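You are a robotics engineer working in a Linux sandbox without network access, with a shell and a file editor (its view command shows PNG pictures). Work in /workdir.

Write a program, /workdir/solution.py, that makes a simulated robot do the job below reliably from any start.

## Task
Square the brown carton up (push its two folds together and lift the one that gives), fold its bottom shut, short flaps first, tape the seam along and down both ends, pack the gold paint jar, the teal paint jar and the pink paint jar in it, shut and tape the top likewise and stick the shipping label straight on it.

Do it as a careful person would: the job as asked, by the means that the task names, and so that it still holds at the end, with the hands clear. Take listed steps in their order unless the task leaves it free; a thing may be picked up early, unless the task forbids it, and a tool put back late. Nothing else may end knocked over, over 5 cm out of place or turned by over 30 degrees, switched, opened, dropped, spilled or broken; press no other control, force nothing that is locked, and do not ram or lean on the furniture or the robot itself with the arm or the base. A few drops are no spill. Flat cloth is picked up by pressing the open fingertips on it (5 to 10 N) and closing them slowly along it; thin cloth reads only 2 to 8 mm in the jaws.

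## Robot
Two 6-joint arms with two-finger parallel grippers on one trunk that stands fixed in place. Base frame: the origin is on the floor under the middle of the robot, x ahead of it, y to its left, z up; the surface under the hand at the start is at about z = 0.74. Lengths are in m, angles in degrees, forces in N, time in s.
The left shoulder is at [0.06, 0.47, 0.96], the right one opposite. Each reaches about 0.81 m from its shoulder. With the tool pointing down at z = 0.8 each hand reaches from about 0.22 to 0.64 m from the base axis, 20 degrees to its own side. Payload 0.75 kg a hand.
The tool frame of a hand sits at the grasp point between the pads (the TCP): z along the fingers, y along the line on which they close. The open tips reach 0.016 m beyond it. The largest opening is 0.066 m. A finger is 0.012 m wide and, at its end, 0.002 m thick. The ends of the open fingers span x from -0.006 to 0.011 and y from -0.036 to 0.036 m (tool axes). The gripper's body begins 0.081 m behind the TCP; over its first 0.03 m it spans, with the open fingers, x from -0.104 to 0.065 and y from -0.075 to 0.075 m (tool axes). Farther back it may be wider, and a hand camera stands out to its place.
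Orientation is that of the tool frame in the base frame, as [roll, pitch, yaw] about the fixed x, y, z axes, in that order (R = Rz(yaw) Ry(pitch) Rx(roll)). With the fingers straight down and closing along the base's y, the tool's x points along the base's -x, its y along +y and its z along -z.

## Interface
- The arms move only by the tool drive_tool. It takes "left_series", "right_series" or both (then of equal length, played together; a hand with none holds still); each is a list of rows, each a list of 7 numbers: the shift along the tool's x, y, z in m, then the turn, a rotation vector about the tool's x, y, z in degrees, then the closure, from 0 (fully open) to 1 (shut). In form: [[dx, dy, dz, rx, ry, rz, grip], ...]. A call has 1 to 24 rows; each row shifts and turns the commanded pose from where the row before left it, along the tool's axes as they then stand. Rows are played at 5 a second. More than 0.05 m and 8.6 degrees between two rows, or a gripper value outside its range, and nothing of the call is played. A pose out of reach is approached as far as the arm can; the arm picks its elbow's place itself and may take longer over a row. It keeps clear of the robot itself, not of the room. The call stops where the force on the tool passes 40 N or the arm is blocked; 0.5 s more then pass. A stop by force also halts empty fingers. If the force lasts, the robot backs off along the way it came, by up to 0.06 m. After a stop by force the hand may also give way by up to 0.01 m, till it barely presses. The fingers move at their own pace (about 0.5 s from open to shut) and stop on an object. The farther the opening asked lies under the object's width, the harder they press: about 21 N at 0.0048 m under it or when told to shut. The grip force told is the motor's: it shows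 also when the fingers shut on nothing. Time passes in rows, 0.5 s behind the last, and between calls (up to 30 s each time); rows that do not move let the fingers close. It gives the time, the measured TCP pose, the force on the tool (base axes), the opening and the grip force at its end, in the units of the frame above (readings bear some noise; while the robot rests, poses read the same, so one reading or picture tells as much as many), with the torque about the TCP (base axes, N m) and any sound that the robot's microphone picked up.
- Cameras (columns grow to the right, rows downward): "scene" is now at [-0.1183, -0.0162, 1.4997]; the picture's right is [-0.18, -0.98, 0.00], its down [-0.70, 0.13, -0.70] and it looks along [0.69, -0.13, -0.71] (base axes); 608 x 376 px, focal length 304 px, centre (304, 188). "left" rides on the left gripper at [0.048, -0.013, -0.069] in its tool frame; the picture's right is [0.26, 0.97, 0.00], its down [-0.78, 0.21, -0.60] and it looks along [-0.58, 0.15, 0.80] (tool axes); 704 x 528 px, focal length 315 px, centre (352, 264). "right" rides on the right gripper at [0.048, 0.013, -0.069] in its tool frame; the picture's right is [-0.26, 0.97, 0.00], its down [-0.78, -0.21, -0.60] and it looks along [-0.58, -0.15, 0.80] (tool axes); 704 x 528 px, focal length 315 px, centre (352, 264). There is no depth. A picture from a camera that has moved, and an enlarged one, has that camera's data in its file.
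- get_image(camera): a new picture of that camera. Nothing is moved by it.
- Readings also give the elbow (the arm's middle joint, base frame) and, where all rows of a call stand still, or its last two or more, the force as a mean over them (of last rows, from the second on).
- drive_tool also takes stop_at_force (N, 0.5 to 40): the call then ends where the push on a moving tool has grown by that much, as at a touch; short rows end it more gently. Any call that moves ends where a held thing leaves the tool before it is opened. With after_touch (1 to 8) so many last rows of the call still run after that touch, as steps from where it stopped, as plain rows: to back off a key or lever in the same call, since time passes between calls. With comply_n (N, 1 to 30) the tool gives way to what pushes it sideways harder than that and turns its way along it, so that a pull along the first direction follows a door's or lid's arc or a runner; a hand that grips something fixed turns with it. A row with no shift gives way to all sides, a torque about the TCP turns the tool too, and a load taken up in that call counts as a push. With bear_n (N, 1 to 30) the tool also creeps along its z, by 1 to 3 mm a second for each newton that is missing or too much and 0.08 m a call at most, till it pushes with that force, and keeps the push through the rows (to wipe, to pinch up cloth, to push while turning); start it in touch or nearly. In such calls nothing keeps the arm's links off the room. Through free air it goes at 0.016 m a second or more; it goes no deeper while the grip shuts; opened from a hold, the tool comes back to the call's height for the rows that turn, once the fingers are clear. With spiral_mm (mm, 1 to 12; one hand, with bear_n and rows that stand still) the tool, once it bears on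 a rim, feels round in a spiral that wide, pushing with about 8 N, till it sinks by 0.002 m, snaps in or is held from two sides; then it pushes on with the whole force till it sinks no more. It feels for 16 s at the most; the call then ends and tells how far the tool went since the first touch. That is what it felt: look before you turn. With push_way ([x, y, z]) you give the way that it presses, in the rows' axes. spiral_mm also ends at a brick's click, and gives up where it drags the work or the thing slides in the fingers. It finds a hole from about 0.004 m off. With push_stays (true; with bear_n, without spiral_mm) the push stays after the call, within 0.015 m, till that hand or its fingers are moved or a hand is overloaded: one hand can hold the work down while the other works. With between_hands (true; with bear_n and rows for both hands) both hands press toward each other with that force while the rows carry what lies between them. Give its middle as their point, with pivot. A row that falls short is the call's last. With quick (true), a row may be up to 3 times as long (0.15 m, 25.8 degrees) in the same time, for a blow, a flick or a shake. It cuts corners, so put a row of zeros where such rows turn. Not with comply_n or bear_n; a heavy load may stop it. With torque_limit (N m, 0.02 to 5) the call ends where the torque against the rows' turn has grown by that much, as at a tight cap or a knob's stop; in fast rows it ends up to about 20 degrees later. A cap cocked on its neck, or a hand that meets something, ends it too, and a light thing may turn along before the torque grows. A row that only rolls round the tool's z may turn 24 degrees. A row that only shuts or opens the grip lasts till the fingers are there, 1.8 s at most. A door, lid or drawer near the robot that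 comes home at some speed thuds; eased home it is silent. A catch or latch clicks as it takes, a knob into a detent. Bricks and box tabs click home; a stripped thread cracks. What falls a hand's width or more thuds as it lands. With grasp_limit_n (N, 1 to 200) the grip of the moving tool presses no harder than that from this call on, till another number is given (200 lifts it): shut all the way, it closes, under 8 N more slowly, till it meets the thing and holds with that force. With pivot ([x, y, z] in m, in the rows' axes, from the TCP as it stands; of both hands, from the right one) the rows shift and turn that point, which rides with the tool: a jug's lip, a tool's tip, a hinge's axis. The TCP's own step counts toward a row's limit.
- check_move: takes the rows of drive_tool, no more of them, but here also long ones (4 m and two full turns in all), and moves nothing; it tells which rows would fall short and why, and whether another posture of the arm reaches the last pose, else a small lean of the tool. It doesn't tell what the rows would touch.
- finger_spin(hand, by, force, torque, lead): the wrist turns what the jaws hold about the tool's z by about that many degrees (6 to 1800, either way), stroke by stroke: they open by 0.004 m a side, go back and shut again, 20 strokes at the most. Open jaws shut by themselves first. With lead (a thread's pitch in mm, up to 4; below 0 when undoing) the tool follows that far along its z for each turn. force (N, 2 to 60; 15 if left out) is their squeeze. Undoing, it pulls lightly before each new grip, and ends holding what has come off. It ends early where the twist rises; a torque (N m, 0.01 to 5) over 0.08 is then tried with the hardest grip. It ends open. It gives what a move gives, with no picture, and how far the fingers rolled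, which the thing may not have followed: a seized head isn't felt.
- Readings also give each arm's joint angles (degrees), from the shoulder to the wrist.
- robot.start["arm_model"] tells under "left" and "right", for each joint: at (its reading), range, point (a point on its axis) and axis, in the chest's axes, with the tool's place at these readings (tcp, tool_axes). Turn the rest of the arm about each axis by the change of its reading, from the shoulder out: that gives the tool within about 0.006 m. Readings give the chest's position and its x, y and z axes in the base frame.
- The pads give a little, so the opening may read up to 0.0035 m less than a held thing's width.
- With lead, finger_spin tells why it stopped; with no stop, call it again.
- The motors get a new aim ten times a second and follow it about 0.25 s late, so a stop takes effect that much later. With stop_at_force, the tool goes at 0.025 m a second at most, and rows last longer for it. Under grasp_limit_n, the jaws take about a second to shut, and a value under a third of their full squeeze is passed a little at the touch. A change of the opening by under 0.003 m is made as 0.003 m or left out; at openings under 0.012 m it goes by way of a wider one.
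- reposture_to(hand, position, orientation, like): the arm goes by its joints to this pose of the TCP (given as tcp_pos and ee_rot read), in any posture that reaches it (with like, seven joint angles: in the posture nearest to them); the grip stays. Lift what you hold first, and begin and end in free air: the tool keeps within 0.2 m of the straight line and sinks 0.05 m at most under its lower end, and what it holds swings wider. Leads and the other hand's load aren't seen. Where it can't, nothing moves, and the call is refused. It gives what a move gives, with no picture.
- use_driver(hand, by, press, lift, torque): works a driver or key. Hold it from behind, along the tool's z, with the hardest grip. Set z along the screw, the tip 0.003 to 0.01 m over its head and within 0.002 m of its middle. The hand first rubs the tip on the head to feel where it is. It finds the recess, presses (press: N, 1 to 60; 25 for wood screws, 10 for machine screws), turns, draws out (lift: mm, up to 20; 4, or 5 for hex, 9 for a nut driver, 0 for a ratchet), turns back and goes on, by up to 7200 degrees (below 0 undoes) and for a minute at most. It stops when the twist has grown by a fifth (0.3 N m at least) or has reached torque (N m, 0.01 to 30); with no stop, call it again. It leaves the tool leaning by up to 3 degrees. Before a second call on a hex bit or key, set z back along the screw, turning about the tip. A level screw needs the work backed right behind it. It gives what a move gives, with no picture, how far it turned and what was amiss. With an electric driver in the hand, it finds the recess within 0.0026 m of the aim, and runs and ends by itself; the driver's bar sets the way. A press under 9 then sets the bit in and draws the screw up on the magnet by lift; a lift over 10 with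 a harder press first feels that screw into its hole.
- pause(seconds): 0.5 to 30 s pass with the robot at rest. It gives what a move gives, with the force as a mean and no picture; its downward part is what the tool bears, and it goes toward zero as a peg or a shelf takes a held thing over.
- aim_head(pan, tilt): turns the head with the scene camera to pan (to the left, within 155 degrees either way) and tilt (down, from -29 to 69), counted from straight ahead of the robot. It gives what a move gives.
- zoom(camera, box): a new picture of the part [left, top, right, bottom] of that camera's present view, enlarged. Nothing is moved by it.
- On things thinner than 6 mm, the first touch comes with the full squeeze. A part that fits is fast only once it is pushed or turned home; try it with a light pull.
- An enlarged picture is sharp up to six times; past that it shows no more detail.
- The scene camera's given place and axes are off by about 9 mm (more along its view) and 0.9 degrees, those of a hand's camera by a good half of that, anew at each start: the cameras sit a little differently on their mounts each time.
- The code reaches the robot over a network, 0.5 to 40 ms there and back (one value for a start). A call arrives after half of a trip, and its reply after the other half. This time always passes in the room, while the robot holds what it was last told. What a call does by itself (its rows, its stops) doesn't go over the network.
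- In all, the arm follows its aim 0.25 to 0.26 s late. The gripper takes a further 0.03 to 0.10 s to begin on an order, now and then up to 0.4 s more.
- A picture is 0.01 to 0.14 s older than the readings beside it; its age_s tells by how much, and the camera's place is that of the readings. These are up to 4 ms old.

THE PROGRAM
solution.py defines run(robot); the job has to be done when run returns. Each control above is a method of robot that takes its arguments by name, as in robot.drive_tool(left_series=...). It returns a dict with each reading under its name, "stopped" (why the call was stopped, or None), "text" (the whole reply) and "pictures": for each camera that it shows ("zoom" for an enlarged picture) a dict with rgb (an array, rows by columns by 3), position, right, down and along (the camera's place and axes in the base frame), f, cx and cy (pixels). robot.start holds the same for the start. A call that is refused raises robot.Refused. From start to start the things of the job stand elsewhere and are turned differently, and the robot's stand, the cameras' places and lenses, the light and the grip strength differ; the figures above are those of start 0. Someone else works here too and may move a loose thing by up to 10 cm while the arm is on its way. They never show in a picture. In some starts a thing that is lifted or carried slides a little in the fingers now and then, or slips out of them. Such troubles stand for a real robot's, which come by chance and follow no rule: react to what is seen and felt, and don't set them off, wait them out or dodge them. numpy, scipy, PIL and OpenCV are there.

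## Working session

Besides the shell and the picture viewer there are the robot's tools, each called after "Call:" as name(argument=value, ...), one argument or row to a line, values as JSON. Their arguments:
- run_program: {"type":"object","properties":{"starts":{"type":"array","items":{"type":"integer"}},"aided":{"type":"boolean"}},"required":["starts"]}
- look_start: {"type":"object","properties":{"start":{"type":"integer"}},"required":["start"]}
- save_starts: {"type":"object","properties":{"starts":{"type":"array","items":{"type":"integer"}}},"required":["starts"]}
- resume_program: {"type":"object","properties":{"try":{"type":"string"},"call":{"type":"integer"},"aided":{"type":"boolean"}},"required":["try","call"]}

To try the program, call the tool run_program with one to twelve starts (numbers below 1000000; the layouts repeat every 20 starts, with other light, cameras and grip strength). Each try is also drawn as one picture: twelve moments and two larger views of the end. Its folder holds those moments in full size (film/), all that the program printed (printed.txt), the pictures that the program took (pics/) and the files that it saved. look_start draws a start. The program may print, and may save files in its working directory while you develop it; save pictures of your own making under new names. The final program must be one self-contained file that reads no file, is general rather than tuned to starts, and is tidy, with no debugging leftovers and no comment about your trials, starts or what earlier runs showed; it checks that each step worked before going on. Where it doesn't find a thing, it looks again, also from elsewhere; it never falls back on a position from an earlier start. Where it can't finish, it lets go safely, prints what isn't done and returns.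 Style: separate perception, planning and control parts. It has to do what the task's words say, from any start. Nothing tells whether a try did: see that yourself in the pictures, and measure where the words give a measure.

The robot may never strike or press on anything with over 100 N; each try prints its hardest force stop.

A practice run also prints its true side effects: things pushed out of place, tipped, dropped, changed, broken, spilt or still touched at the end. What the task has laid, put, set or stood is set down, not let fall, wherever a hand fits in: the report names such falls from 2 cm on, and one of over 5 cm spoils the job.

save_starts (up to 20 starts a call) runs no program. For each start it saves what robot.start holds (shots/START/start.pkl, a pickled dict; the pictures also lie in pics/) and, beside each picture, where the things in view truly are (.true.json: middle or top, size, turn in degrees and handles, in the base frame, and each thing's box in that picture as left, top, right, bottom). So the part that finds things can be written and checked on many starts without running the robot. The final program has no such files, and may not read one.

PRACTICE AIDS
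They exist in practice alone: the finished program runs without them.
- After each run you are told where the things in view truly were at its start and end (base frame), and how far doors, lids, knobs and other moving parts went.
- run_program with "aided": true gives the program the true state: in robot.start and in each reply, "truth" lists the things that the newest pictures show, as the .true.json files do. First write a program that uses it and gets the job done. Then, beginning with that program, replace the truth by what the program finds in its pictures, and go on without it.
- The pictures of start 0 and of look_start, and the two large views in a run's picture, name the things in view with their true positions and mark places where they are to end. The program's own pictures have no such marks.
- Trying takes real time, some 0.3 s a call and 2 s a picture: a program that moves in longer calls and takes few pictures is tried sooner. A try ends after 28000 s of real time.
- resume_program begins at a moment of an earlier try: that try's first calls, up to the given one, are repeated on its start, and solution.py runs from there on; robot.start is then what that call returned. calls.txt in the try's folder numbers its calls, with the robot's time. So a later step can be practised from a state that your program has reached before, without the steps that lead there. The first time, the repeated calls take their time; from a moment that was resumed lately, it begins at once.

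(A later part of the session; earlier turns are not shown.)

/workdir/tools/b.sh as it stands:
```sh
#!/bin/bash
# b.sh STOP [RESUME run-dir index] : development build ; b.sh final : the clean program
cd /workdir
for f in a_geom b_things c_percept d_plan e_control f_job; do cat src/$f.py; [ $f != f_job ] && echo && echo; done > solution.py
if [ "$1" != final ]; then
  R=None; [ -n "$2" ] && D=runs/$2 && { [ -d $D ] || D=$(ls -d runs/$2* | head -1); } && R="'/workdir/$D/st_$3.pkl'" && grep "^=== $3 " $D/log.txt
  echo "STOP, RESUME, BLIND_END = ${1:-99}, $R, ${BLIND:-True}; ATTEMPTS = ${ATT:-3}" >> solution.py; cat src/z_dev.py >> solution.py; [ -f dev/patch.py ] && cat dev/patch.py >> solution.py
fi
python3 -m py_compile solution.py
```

```bash
cd /workdir && cat src/e_control.py && cat src/z_dev.py
```

```text
# =====================================================================================================
# Control
# =====================================================================================================

OPEN, SHUT = 0.0, 1.0
MOST_ROWS = 24
EASING = (0.015, 0.006, 0.002)
FEELING_STEP = 0.0022
WIDTHS = {"jar": (0.036, 0.056), "tape gun": (0.017, 0.03), "carton": (0.0012, 0.012)}


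class Trouble(Exception):
    """A step did not work."""


def closure(opening):
    return 1 - opening / FULL_OPENING


def both(way):
    return {hand: way(hand) for hand in HANDS}


class Arm:
    """Turns wanted poses into rows. Each joint is led by its friction and its sag, so that it gets there."""

    def __init__(self, hand, pose, joints):
        self.hand, self.grip, self.trim, self.holds, self.parked = hand, OPEN, np.zeros(6), None, False
        self.restart(pose, joints)

    def restart(self, pose, joints):
        self.want = self.sent = pose
        self.joints, self.way = joints_near(self.hand, pose, joints), np.zeros(6)

    def led(self):
        """What to ask for so that the tool comes to rest at the wanted pose."""
        out = norm((self.want @ (0, 0, -0.1) - shoulder(self.hand))[:2])
        friction = vec(0.14, 0.12 + 2.1 * out, 0.46, 0.18, 0.25, 0.2)
        sag = vec(0, 3.35 * out - 0.27, 0.42, 0, 0, 0)
        return tool_at(self.hand, self.joints + self.way * friction - sag - self.trim)

    def row_to(self, pose, grip):
        joints = joints_near(self.hand, pose, self.joints)
        self.way = np.clip(self.way + wrap(joints - self.joints) / 0.15, -1, 1)
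        self.want, self.joints, self.grip, self.parked = pose, joints, grip, False
        self.holds = self.holds if grip == SHUT else None
        step = self.sent.inverse() @ self.led()
        shift, rotation = step.p, turn_of(step.R)
        share = min(1, 0.049 / max(norm(shift), 1e-9), 8.5 / max(norm(rotation), 1e-9))
        self.sent = self.sent @ Pose(share * shift, turn(share * rotation))
        return [float(x) for x in (*(share * shift), *(share * rotation), grip)]

    def learn_trim(self, measured):
        joints = joints_near(self.hand, measured, self.joints)
        self.trim = np.clip(self.trim + 0.55 * wrap(joints - self.joints), -2.5, 2.5)
        self.joints = joints


class Arms:
    """Moves the hands through poses in the base frame."""

    def __init__(self, robot):
        self.robot, self.reading, self.sounds = robot, robot.start, []
        self.arms = both(lambda hand: Arm(hand, self.pose(hand), self.joints(hand)))

    def call(self, name, **arguments):
        self.reading = getattr(self.robot, name)(**arguments)
        for line in self.reading["text"].splitlines():
            if line.startswith("heard:"):
                self.sounds += line[6:].replace(",", " ").split()

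    def pose(self, hand):
        R = Rotation.from_euler("xyz", self.reading[hand + "_ee_rot"], degrees=True).as_matrix()
        return Pose(self.reading[hand + "_tcp_pos"], R)

    def joints(self, hand):
        return np.delete(self.reading[hand + "_joint angles"], 2)

    def tip(self, hand):
        return self.pose(hand) @ FINGERTIP

    def want(self, hand):
        return self.arms[hand].want

    def lag(self, hand):
        """What the hand is short of the wanted place; it grows with the push on what the hand touches."""
        return self.want(hand).p - self.pose(hand).p

    def force(self, hand):
        return vec(*self.reading[hand + "_ft_force"])

    def opening(self, hand):
        return self.reading[hand + "_width"]

    def hold(self, hand, thing):
        """Checks that the thing is in the shut hand, now and after each call till the hand is opened."""
        least, most = WIDTHS[thing]
        self.arms[hand].holds = thing if least < self.opening(hand) < most else None
        if not self.holds(hand):
            raise Trouble(f"the {thing} is not in the hand")

    def holds(self, hand):
        return self.arms[hand].holds

    def relax(self):
        """Takes the pressure off whatever the hands touch."""
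        busy = [hand for hand in HANDS if hand not in self.parked()]
        if busy:
            self.move(**{hand: self.pose(hand).shifted(0, 0, 0.002) for hand in busy})

    def play(self, rows, **arguments):
        """Plays rows of a pose and a closure for each hand that moves; a call that ends early is taken up again."""
        breaks = 0
        while rows:
            series = {hand + "_series": [self.arms[hand].row_to(*row[hand]) for row in rows[:MOST_ROWS]] for hand in rows[0]}
            self.call("drive_tool", **series, **arguments)
            stopped, short = self.reading["stopped"], re.search("out of reach.*", self.reading["text"])
            for hand, arm in self.arms.items():
                if stopped or (short and hand in rows[0]):
                    arm.restart(self.pose(hand), self.joints(hand))
                    arm.sent = arm.led()
                arm.joints = joints_near(hand, arm.want, self.joints(hand))
                if arm.holds:
                    self.hold(hand, arm.holds)
            if stopped and "left the tool" not in stopped:
                raise Trouble("a hand met something")
            breaks += bool(short) and not re.search(r"short by 0\.0(0|1\b)", short[0])
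            if breaks > 3:
                raise Trouble("a hand could not reach its place")
            row = re.search(r"row (\d+)", stopped or (short[0] if short else ""))
            rows = rows[min(int(row[1]), max(len(rows) - 1, 1)) if row else MOST_ROWS:]

    def move(self, step=0.03, swing=6.0, **arguments):
        """left, right: a pose, a closure, a pair of them or a list of such entries; both lists are played together."""
        paths = {hand: arguments.pop(hand) for hand in HANDS if hand in arguments}
        paths = {hand: path if isinstance(path, list) else [path] for hand, path in paths.items()}
        now = {hand: (self.want(hand), self.arms[hand].grip) for hand in paths}
        rows, last = [], max(map(len, paths.values())) - 1
        for index in range(last + 1):
            goal, count, size = {}, 1, 0
            for hand, path in paths.items():
                entry, (pose, grip) = path[min(index, len(path) - 1)], now[hand]
                goal[hand] = entry if isinstance(entry, tuple) else (entry, grip) if isinstance(entry, Pose) else (pose, entry)
                way = pose.inverse() @ goal[hand][0]
                shift, angle = norm(way.p), norm(turn_of(way.R))
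                needed = max(shift / step, angle / swing, wrist_travel(hand, pose, goal[hand][0]) / 9)
                count, size = max(count, int(np.ceil(needed - 1e-6))), max(size, shift + 0.003 * angle)
            shares = [(k + 1) / count for k in range(count)]
            if index == last:
                shares[-1:] = [1 - left / size for left in EASING if left < 0.7 * size / count] + [1]
            rows += [{hand: (now[hand][0].toward(pose, share), grip) for hand, (pose, grip) in goal.items()}
                     for share in shares]
            now = goal
        if "bear_n" in arguments:  # the push lasts for one call only
            rows = [rows[round(k)] for k in np.linspace(0, len(rows) - 1, min(len(rows), MOST_ROWS))]
        self.play(rows, **arguments)

    def glide(self, pace=1.0, **ways):
        """left, right: lists of joints, between which each joint turns evenly."""
        rows, now = [], {hand: self.arms[hand].joints for hand in ways}
        for leg in zip(*ways.values()):
            goal = dict(zip(ways, leg))
            count = max(rows_between(hand, now[hand], goal[hand], pace) for hand in ways)
            shares = [(k + 1) / count for k in range(count)]
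            rows += [{hand: (tool_at(hand, now[hand] + share * (goal[hand] - now[hand])), self.arms[hand].grip)
                      for hand in ways} for share in shares]
            now = goal
        self.play(rows)

    def park(self, *hands):
        """Takes the hands up and out to the sides, and there brings the robot's own aim into step with ours."""
        hands = hands or HANDS
        for hand in hands:
            self.arms[hand].trim = np.zeros(6)
        self.glide(**{hand: way_out(hand, self.arms[hand].joints) for hand in hands})
        for hand in hands:
            pose, joints = self.want(hand), self.arms[hand].joints
            self.call("reposture_to", hand=hand, position=pose.p.tolist(), like=np.insert(joints, 2, 0).tolist(),
                      orientation=Rotation.from_matrix(pose.R).as_euler("xyz", degrees=True).tolist())
            self.arms[hand].restart(pose, joints)
            self.arms[hand].parked = True

    def parked(self):
        return [hand for hand in HANDS if self.arms[hand].parked]

    def approach(self, grip, **paths):
        """From the sides to the first pose of each path, in a posture from which the rest can be played."""
        for hand in paths:
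            self.arms[hand].grip = grip[hand] if isinstance(grip, dict) else grip
        self.glide(**{hand: way_in(hand, path) for hand, path in paths.items()})

    def settle(self, *hands):
        """In free air: takes out most of what is left between the wanted and the read pose."""
        off = [hand for hand in hands if norm(self.lag(hand)) > 0.004]
        for hand in off:
            self.arms[hand].learn_trim(self.pose(hand))
        if off:
            self.move(**{hand: self.want(hand) for hand in off})

    def feel(self, reach, together=False, **ways):
        """Moves each hand on along its way till it is held back; if together, all go on till all are.

        A stretched arm shows the touch by its lag and a folded one by the force, which has less friction in it upward.
        """
        least = dict.fromkeys(ways, np.inf)
        for _ in range(int(reach / FEELING_STEP) + 1):
            least = {hand: min(least[hand], self.lag(hand) @ way) for hand, way in ways.items()}
            free = [hand for hand, way in ways.items()
                    if self.lag(hand) @ way < max(least[hand], -0.001) + 0.0038 and -self.force(hand) @ way < 25 - 10 * abs(way[2])]
            if not free:
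                return
            self.move(**{hand: self.want(hand).shifted(FEELING_STEP * ways[hand]) for hand in (ways if together else free)})
        raise Trouble("a hand felt nothing where it should")

# ---------------- development harness (not part of the final program) ----------------
import pickle, os, sys, time, traceback, dataclasses
np.set_printoptions(precision=4, suppress=True, linewidth=250)
_LOG = open('log.txt', 'w')
def log(*a): print(*a, file=_LOG, flush=True)
def mm(v): return '[' + ' '.join(str(int(round(x * 1000))) for x in np.ravel(v)) + ']'
def ii(v): return '[' + ' '.join(str(int(round(x))) for x in np.ravel(v)) + ']'
def true_carton(T, top=False):
    """pose in the program's convention, skew, flap angles"""
    T = {n[13:]: t for n, t in T.items() if n.startswith('brown carton') and 'inside' not in n}
    if len(T) < 4: return None
    th = [t['now'] if n != 'back wall' else 180 - t['now'] for n, t in T.items() if n.endswith('wall')]; th = th[0] if th else 90
    s = .15 * vec(-cos(th), sin(th), 0); n = vec(sin(th), cos(th), 0); h = .00175
    mid = {'front': -s / 2 - (0, h, 0), 'back': s / 2 + (0, h, 0), 'left': vec(.11, 0, 0) + h * n, 'right': vec(-.11, 0, 0) - h * n}; a = []; b = []
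    for name, t in T.items():
        w = name.split()
        if not w: a.append(mid['front']); b.append(t['centre'])
        elif w[-1] == 'wall': a.append(mid[w[0]]); b.append(t['centre'])
        elif w[-1] == 'flap': a.append(mid[w[0]] + vec(0, 0, (.048 if w[0] in ('front', 'back') else .044) * (1 if w[1] == 'top' else -1))); b.append(t['pivot'])
    a, b = np.array(a), np.array(b); R = Rotation.align_vectors(b - b.mean(0), a - a.mean(0))[0].as_matrix()
    K = Pose(b.mean(0) - R @ a.mean(0), R @ np.diag((-1, -1, 1) if top else (-1, 1, -1)))
    return K, (th - 90 if top else 90 - th), {''.join(w[0] for w in n.split()): t['now'] for n, t in T.items() if n.endswith('flap')}
def heading_roll(K):
    heading = atan(K.R[1, 0], K.R[0, 0]) + 90; z = rz(-heading) @ K.R[:, 2]
    return wrap(heading), wrap(atan(z[0], z[2]) + 90) - 90, np.degrees(np.arcsin(K.R[2, 0]))
class Spy:
    def __init__(s, robot):
        s._r = robot; s.start = robot.start; s.Refused = robot.Refused; s.n = 0; s.T = {}; s.fresh = {}; s.job = None; s.hist = {}; s.cT = {}; s.upd(robot.start); s.last = ''
    def upd(s, r):
        if r.get('truth'): s.fresh = {t['name']: t for t in r['truth']}; s.T.update(s.fresh); s.hist[s.n] = s.fresh
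        if true_carton(s.fresh): s.cT = s.fresh
    def top(s): return not s.job.carton.is_tube
    def carton(s):
        t = true_carton(s.fresh, s.top())
        if not t: return ''
        K, skew, fl = t
        return f"C{mm(K.p)} hrt{ii(heading_roll(K))} sk{skew:.0f} " + ' '.join(f'{k}={v:.0f}' for k, v in sorted(fl.items()) if abs(v) > 2.5)
    def where(s):
        f = sys._getframe(2); out = []
        while f:
            if isinstance(f.f_locals.get('self'), Job) and f.f_code.co_name not in ('attempt', 'succeeds', '<lambda>', '<genexpr>'): out.append(f'{f.f_code.co_name}:{f.f_lineno}')
            f = f.f_back
        return out[0] if out else ''
    def __getattr__(s, name):
        def f(**kw):
            try: r = getattr(s._r, name)(**kw)
            except s.Refused as e: s.n += 1; log(f'#{s.n} !! REFUSED', name, e); raise
            s.n += 1; s.upd(r); line = f"#{s.n} {s.where()}"
            if name == 'drive_tool':
                for h in HANDS:
                    if h + '_series' in kw:
                        p = np.array(r[h + '_tcp_pos']); w = s.job.arms.want(h); R = Rotation.from_euler('xyz', r[h + '_ee_rot'], degrees=True).as_matrix(); rot = turn_of(R @ w.R.T)
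                        line += f" |{h[0]} p{mm(p)} e{mm(p - w.p)}" + (f" r{ii(rot)}" if norm(rot) > 2.5 else '') + f" F{ii(r[h + '_ft_force'])} w{r[h + '_width'] * 1000:.1f}"
                c = s.carton()
                log(line, '|| ' + c if c != s.last else '', s.extra()); s.last = c
            elif name in ('zoom', 'get_image'): log(line, name, kw.get('camera'))
            extra = [l for l in r['text'].split('\n') if 'heard' in l or 'out of reach' in l or 'would meet' in l]
            if r.get('stopped') or extra: log(f'#{s.n} !!', r.get('stopped') or '', ' '.join(extra)[:260])
            return r
        return f
    def roller(s):
        g = s.fresh.get('red tape gun')
        if not g or g['centre'][2] < .8 or not g.get('handles'): return None
        Gm = s.job.arms.pose('right') @ SWUNG_GRIP.inverse(); I = Gm.inverse(); a, b = I @ g['centre'], I @ g['handles'][0]; e = a - b
        R = ry(atan(-e[2], e[0])) @ rz(atan(e[1], norm(e[::2])) - 10); return Gm @ Pose((a + b) / 2 - R @ (-.188, .042, 0), R)
    def extra(s):
        G = s.roller() if s.job.arms.opening('right') > .015 and s.where().startswith(('roll', 'tape_')) else None
        if G:
            G = s.job.carton.rim.inverse() @ G if not (t := true_carton(s.fresh, s.top())) else (t[0] @ Pose((0, 0, .048))).inverse() @ G; n = G.R[:, 0]
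            return f"roller{mm(G.p)} lean{atan(n[0], -n[2]):.0f} side{atan(n[1], norm(n[::2])):.0f}"
        if 'label' in s.where() and (t := s.fresh.get('shipping label')):
            K = true_carton(s.cT, True); rel = K and norm((K[0].inverse() @ t['centre'])[:2]) < .15
            return f"label{mm(K[0].inverse() @ t['centre']) + 'rel' if rel else mm(t['centre'])} yaw{wrap(t['yaw'] + 90 - (K[0].yaw if rel else 0), 180):.0f} tilt{t['tilt']} z{mm(t['foot_top_z'])}"
        if 'jar' in s.where() and (t := true_carton(s.fresh, s.top())) and s.top():
            return ' '.join(f"{c}{mm(t[0].inverse() @ j['centre'])}t{j['tilt']}" for c in JARS if (j := s.fresh.get(c + ' paint jar')) and norm((t[0].inverse() @ j['centre'])[:2]) < .12)
        return ''
def encode(o):
    if isinstance(o, Pose): return ('@Pose', o.p, o.R)
    if isinstance(o, Carton): return ('@Carton', dataclasses.astuple(o))
    if isinstance(o, (View, Arm, Arms, Eyes)): return ('@' + type(o).__name__, encode({k: v for k, v in vars(o).items() if k not in ('robot', 'reading', 'hsv')}))
    if isinstance(o, dict): return {k: encode(v) for k, v in o.items()}
    if isinstance(o, list): return [encode(v) for v in o]
    return o
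def decode(o):
    if isinstance(o, tuple) and o and isinstance(o[0], str) and o[0][0] == '@':
        if o[0] == '@Pose': return Pose(*o[1:])
        if o[0] == '@Carton': return Carton(*o[1])
        x = object.__new__(globals()[o[0][1:]]); vars(x).update(decode(o[1])); vars(x).pop('hsv', 0); return x
    if isinstance(o, dict): return {k: decode(v) for k, v in o.items()}
    if isinstance(o, list): return [decode(v) for v in o]
    return o
def spied(name, after):
    old = getattr(Job, name)
    def new(job, *a, **k):
        r = old(job, *a, **k); after(job, job.arms.robot, r, *a); return r
    setattr(Job, name, new)
def _carton(job, spy, r, *a):
    t = true_carton(spy.cT, spy.top()); c = job.carton
    log('>> saw carton', mm((c.x, c.y)), f'h{c.heading:.1f} roll{c.roll:.0f} sk{c.skew:.1f} fl{c.flaps[1]}', *(('ERR', mm(c.p - t[0].p), f'h{wrap(c.heading - heading_roll(t[0])[0]):.1f} sk{c.skew - t[1]:.1f}') if t else ()))
def _jar(job, spy, r, colour):
    t = spy.fresh.get(colour + ' paint jar'); log('>> saw', colour, mm(r[:2]), *(('ERR', mm((r - t['centre'])[:2]), 'tilt', t['tilt']) if t else ()))
def _gun(job, spy, r):
    t = spy.fresh.get('red tape gun'); G = t and Pose(t['centre'], rz(t['yaw'])) @ Pose((.1415, -.0505, 0))
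    log('>> saw gun', mm(r.p[:2]), f'{r.yaw:.0f}', *(('ERR at grip', mm(G.inverse() @ (r @ TAKING_GRIP.p) - TAKING_GRIP.p), f'{r.yaw - G.yaw:.1f}') if t else ()))
def _label(job, spy, r):
    t = spy.fresh.get('shipping label'); log('>> saw label', mm(r.p[:2]), f'{r.yaw:.0f}', *(('ERR', mm(r.p - t['centre']), f"{wrap(r.yaw - t['yaw'] - 90, 180):.1f}") if t else ()))
def _grip(job, spy, r):
    r = job.grip
    G = job.arms.pose('right') @ r.inverse(); t = spy.roller(); I = job.carton.rim.inverse()
    log('>> saw grip', mm(r.p), f'pitch{atan(r.R[0, 2], -r.R[2, 2]):.0f} roller', mm(I @ G.p), *(('ERR', mm(I @ G.p - I @ t.p)) if t else ()), f"grip{job.arms.reading['right_gripper_force']}")
    _GRIPS.append(dict(view=encode(job.eyes.zoomed), tool=encode(job.arms.pose('right')), true=encode(t), carton=encode(job.carton))); pickle.dump(_GRIPS, open('grips.pkl', 'wb'))
_GRIPS = []; _close_up = Eyes.close_up
def _cu(eyes, *a): Eyes.zoomed = _close_up(eyes, *a); return Eyes.zoomed
Eyes.close_up = _cu
for _n, _f in (('see_grip', _grip), ('see_carton', _carton), ('see_jar', _jar), ('see_gun', _gun), ('see_label', _label)): spied(_n, _f)
def _logged(name):
    old = globals()[name]
    def new(*a, **k):
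        r = old(*a, **k); log('>>', name, f'{mm(r.p)} {r.yaw:.0f} {ii(turn_of(r.R))}' if isinstance(r, Pose) else r); return r
    globals()[name] = new
for _n in ('find_hanging_label', 'find_label', 'is_taped', 'lies_in', 'find_leaflet', 'table_grey', 'find_table_edge'): _logged(_n)
_filled = filled
def filled(view, name, shape):
    r = _filled(view, name, shape)
    if sys._getframe(1).f_code.co_name in ('hover_over_gun', 'stick_label'): log('>> filled', name, f'{r:.2f}')
    return r
_SEEN = []; _SPY = []; _find_carton = find_carton
def find_carton(view, guess, *a):
    r = _find_carton(view, guess, *a)
    if _SPY: _SEEN.append(dict(view=encode(view), guess=encode(guess), others=encode(list(a)), found=encode(r), T=_SPY[0].cT, n=_SPY[0].n))
    return r
def _plan(name):
    old = globals()[name]
    def new(*a, **k):
        t = time.time(); r = old(*a, **k)
        f = lambda x: f'C{mm((x.x, x.y))}h{x.heading:.0f}' if isinstance(x, Carton) else np.round(x, 3).tolist() if isinstance(x, (float, np.ndarray)) else x
        log('>>', name, *map(f, r if isinstance(r, tuple) else [r]), f'strain {_STRAIN[0]:.2f} ({time.time() - t:.0f}s)'); return r
    globals()[name] = new
_STRAIN = [0]; _easiest = easiest
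def easiest(strain, *a):
    x = _easiest(strain, *a); _STRAIN[0] = strain(x); return x
for _n in [n for n in globals() if n.startswith('plan_')]: _plan(_n)
def run(robot):
    if RESUME: Eyes.__init__ = lambda *a: None
    spy = Spy(robot); job = spy.job = Job(spy); first = 0; t0 = time.time(); _SPY[:] = [spy]
    if RESUME:
        d = pickle.load(open(RESUME, 'rb')); vars(job).update(decode(d['job'])); spy.n = d['n']; first = d['index']; spy.T = {**d['T'], **spy.T}; spy.cT = spy.cT or d['T']
        job.arms.robot = job.eyes.robot = spy; job.arms.reading = robot.start
    steps = job.steps(); vars(job).setdefault('jar_home', None); vars(job).setdefault('gun_drift', np.zeros(3)); vars(job).setdefault('overbends', list(OVERBENT_SKEWS)); [vars(a).setdefault('parked', True) for a in job.arms.arms.values()]; vars(job.eyes).setdefault('hand_greys', dict(left=128., right=128.))
    global print
    print = lambda *a, **k: __builtins__['print'](*a, **k) if k else (log('>> SAYS', *a), sys.stdout.write(' '.join(map(str, a)) + '\n'))
    try:
        for index in range(first, min(len(steps), STOP + 1) + 1):
            pickle.dump(dict(job=encode(vars(job)), n=spy.n, index=index, T=spy.T), open(f'st_{index}.pkl', 'wb'))
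            if index == min(len(steps), STOP + 1): log(f'=== {index} END (after call {spy.n}, t={job.arms.reading["time_s"]}, real {time.time() - t0:.0f})'); break
            log(f'=== {index} {steps[index][0]} (after call {spy.n}, t={job.arms.reading["time_s"]}, real {time.time() - t0:.0f})')
            if not job.attempt(*steps[index]): log('=== GAVE UP'); break
    except Exception: log('=== CRASH', traceback.format_exc()); sys.stdout.write(traceback.format_exc()[-600:])
    pickle.dump(spy.hist, open('truth.pkl', 'wb')); pickle.dump(_SEEN, open('seen.pkl', 'wb'))
    if BLIND_END: robot.aim_head(pan=0, tilt=-29); robot.get_image(camera='scene')
```

```bash
cd /workdir && ATT=4 BLIND=False tools/b.sh 99 && tail -12 solution.py | cut -c1-150
```

```text
            if index == min(len(steps), STOP + 1): log(f'=== {index} END (after call {spy.n}, t={job.arms.reading["time_s"]}, real {time.time() - t0:.
            log(f'=== {index} {steps[index][0]} (after call {spy.n}, t={job.arms.reading["time_s"]}, real {time.time() - t0:.0f})')
            if not job.attempt(*steps[index]): log('=== GAVE UP'); break
    except Exception: log('=== CRASH', traceback.format_exc()); sys.stdout.write(traceback.format_exc()[-600:])
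    pickle.dump(spy.hist, open('truth.pkl', 'wb')); pickle.dump(_SEEN, open('seen.pkl', 'wb'))
    if BLIND_END: robot.aim_head(pan=0, tilt=-29); robot.get_image(camera='scene')
def _far(job, spy, r, *a):
    job.arms.approach(OPEN, right=[far_wall_lookout(job.carton if job.carton.roll == STANDING else job.carton.but(roll=STANDING, flaps=FLAPS_SHUT, oth
    v = job.eyes.from_hand('right'); job.arms.park('right')
    pickle.dump((encode(v), encode(job.carton)), open(f'far_{spy.n}.pkl', 'wb'))
spied('shut_and_tape', _far)
if RESUME: Job.stick_label = lambda job: _far(job, job.arms.robot, None)
```

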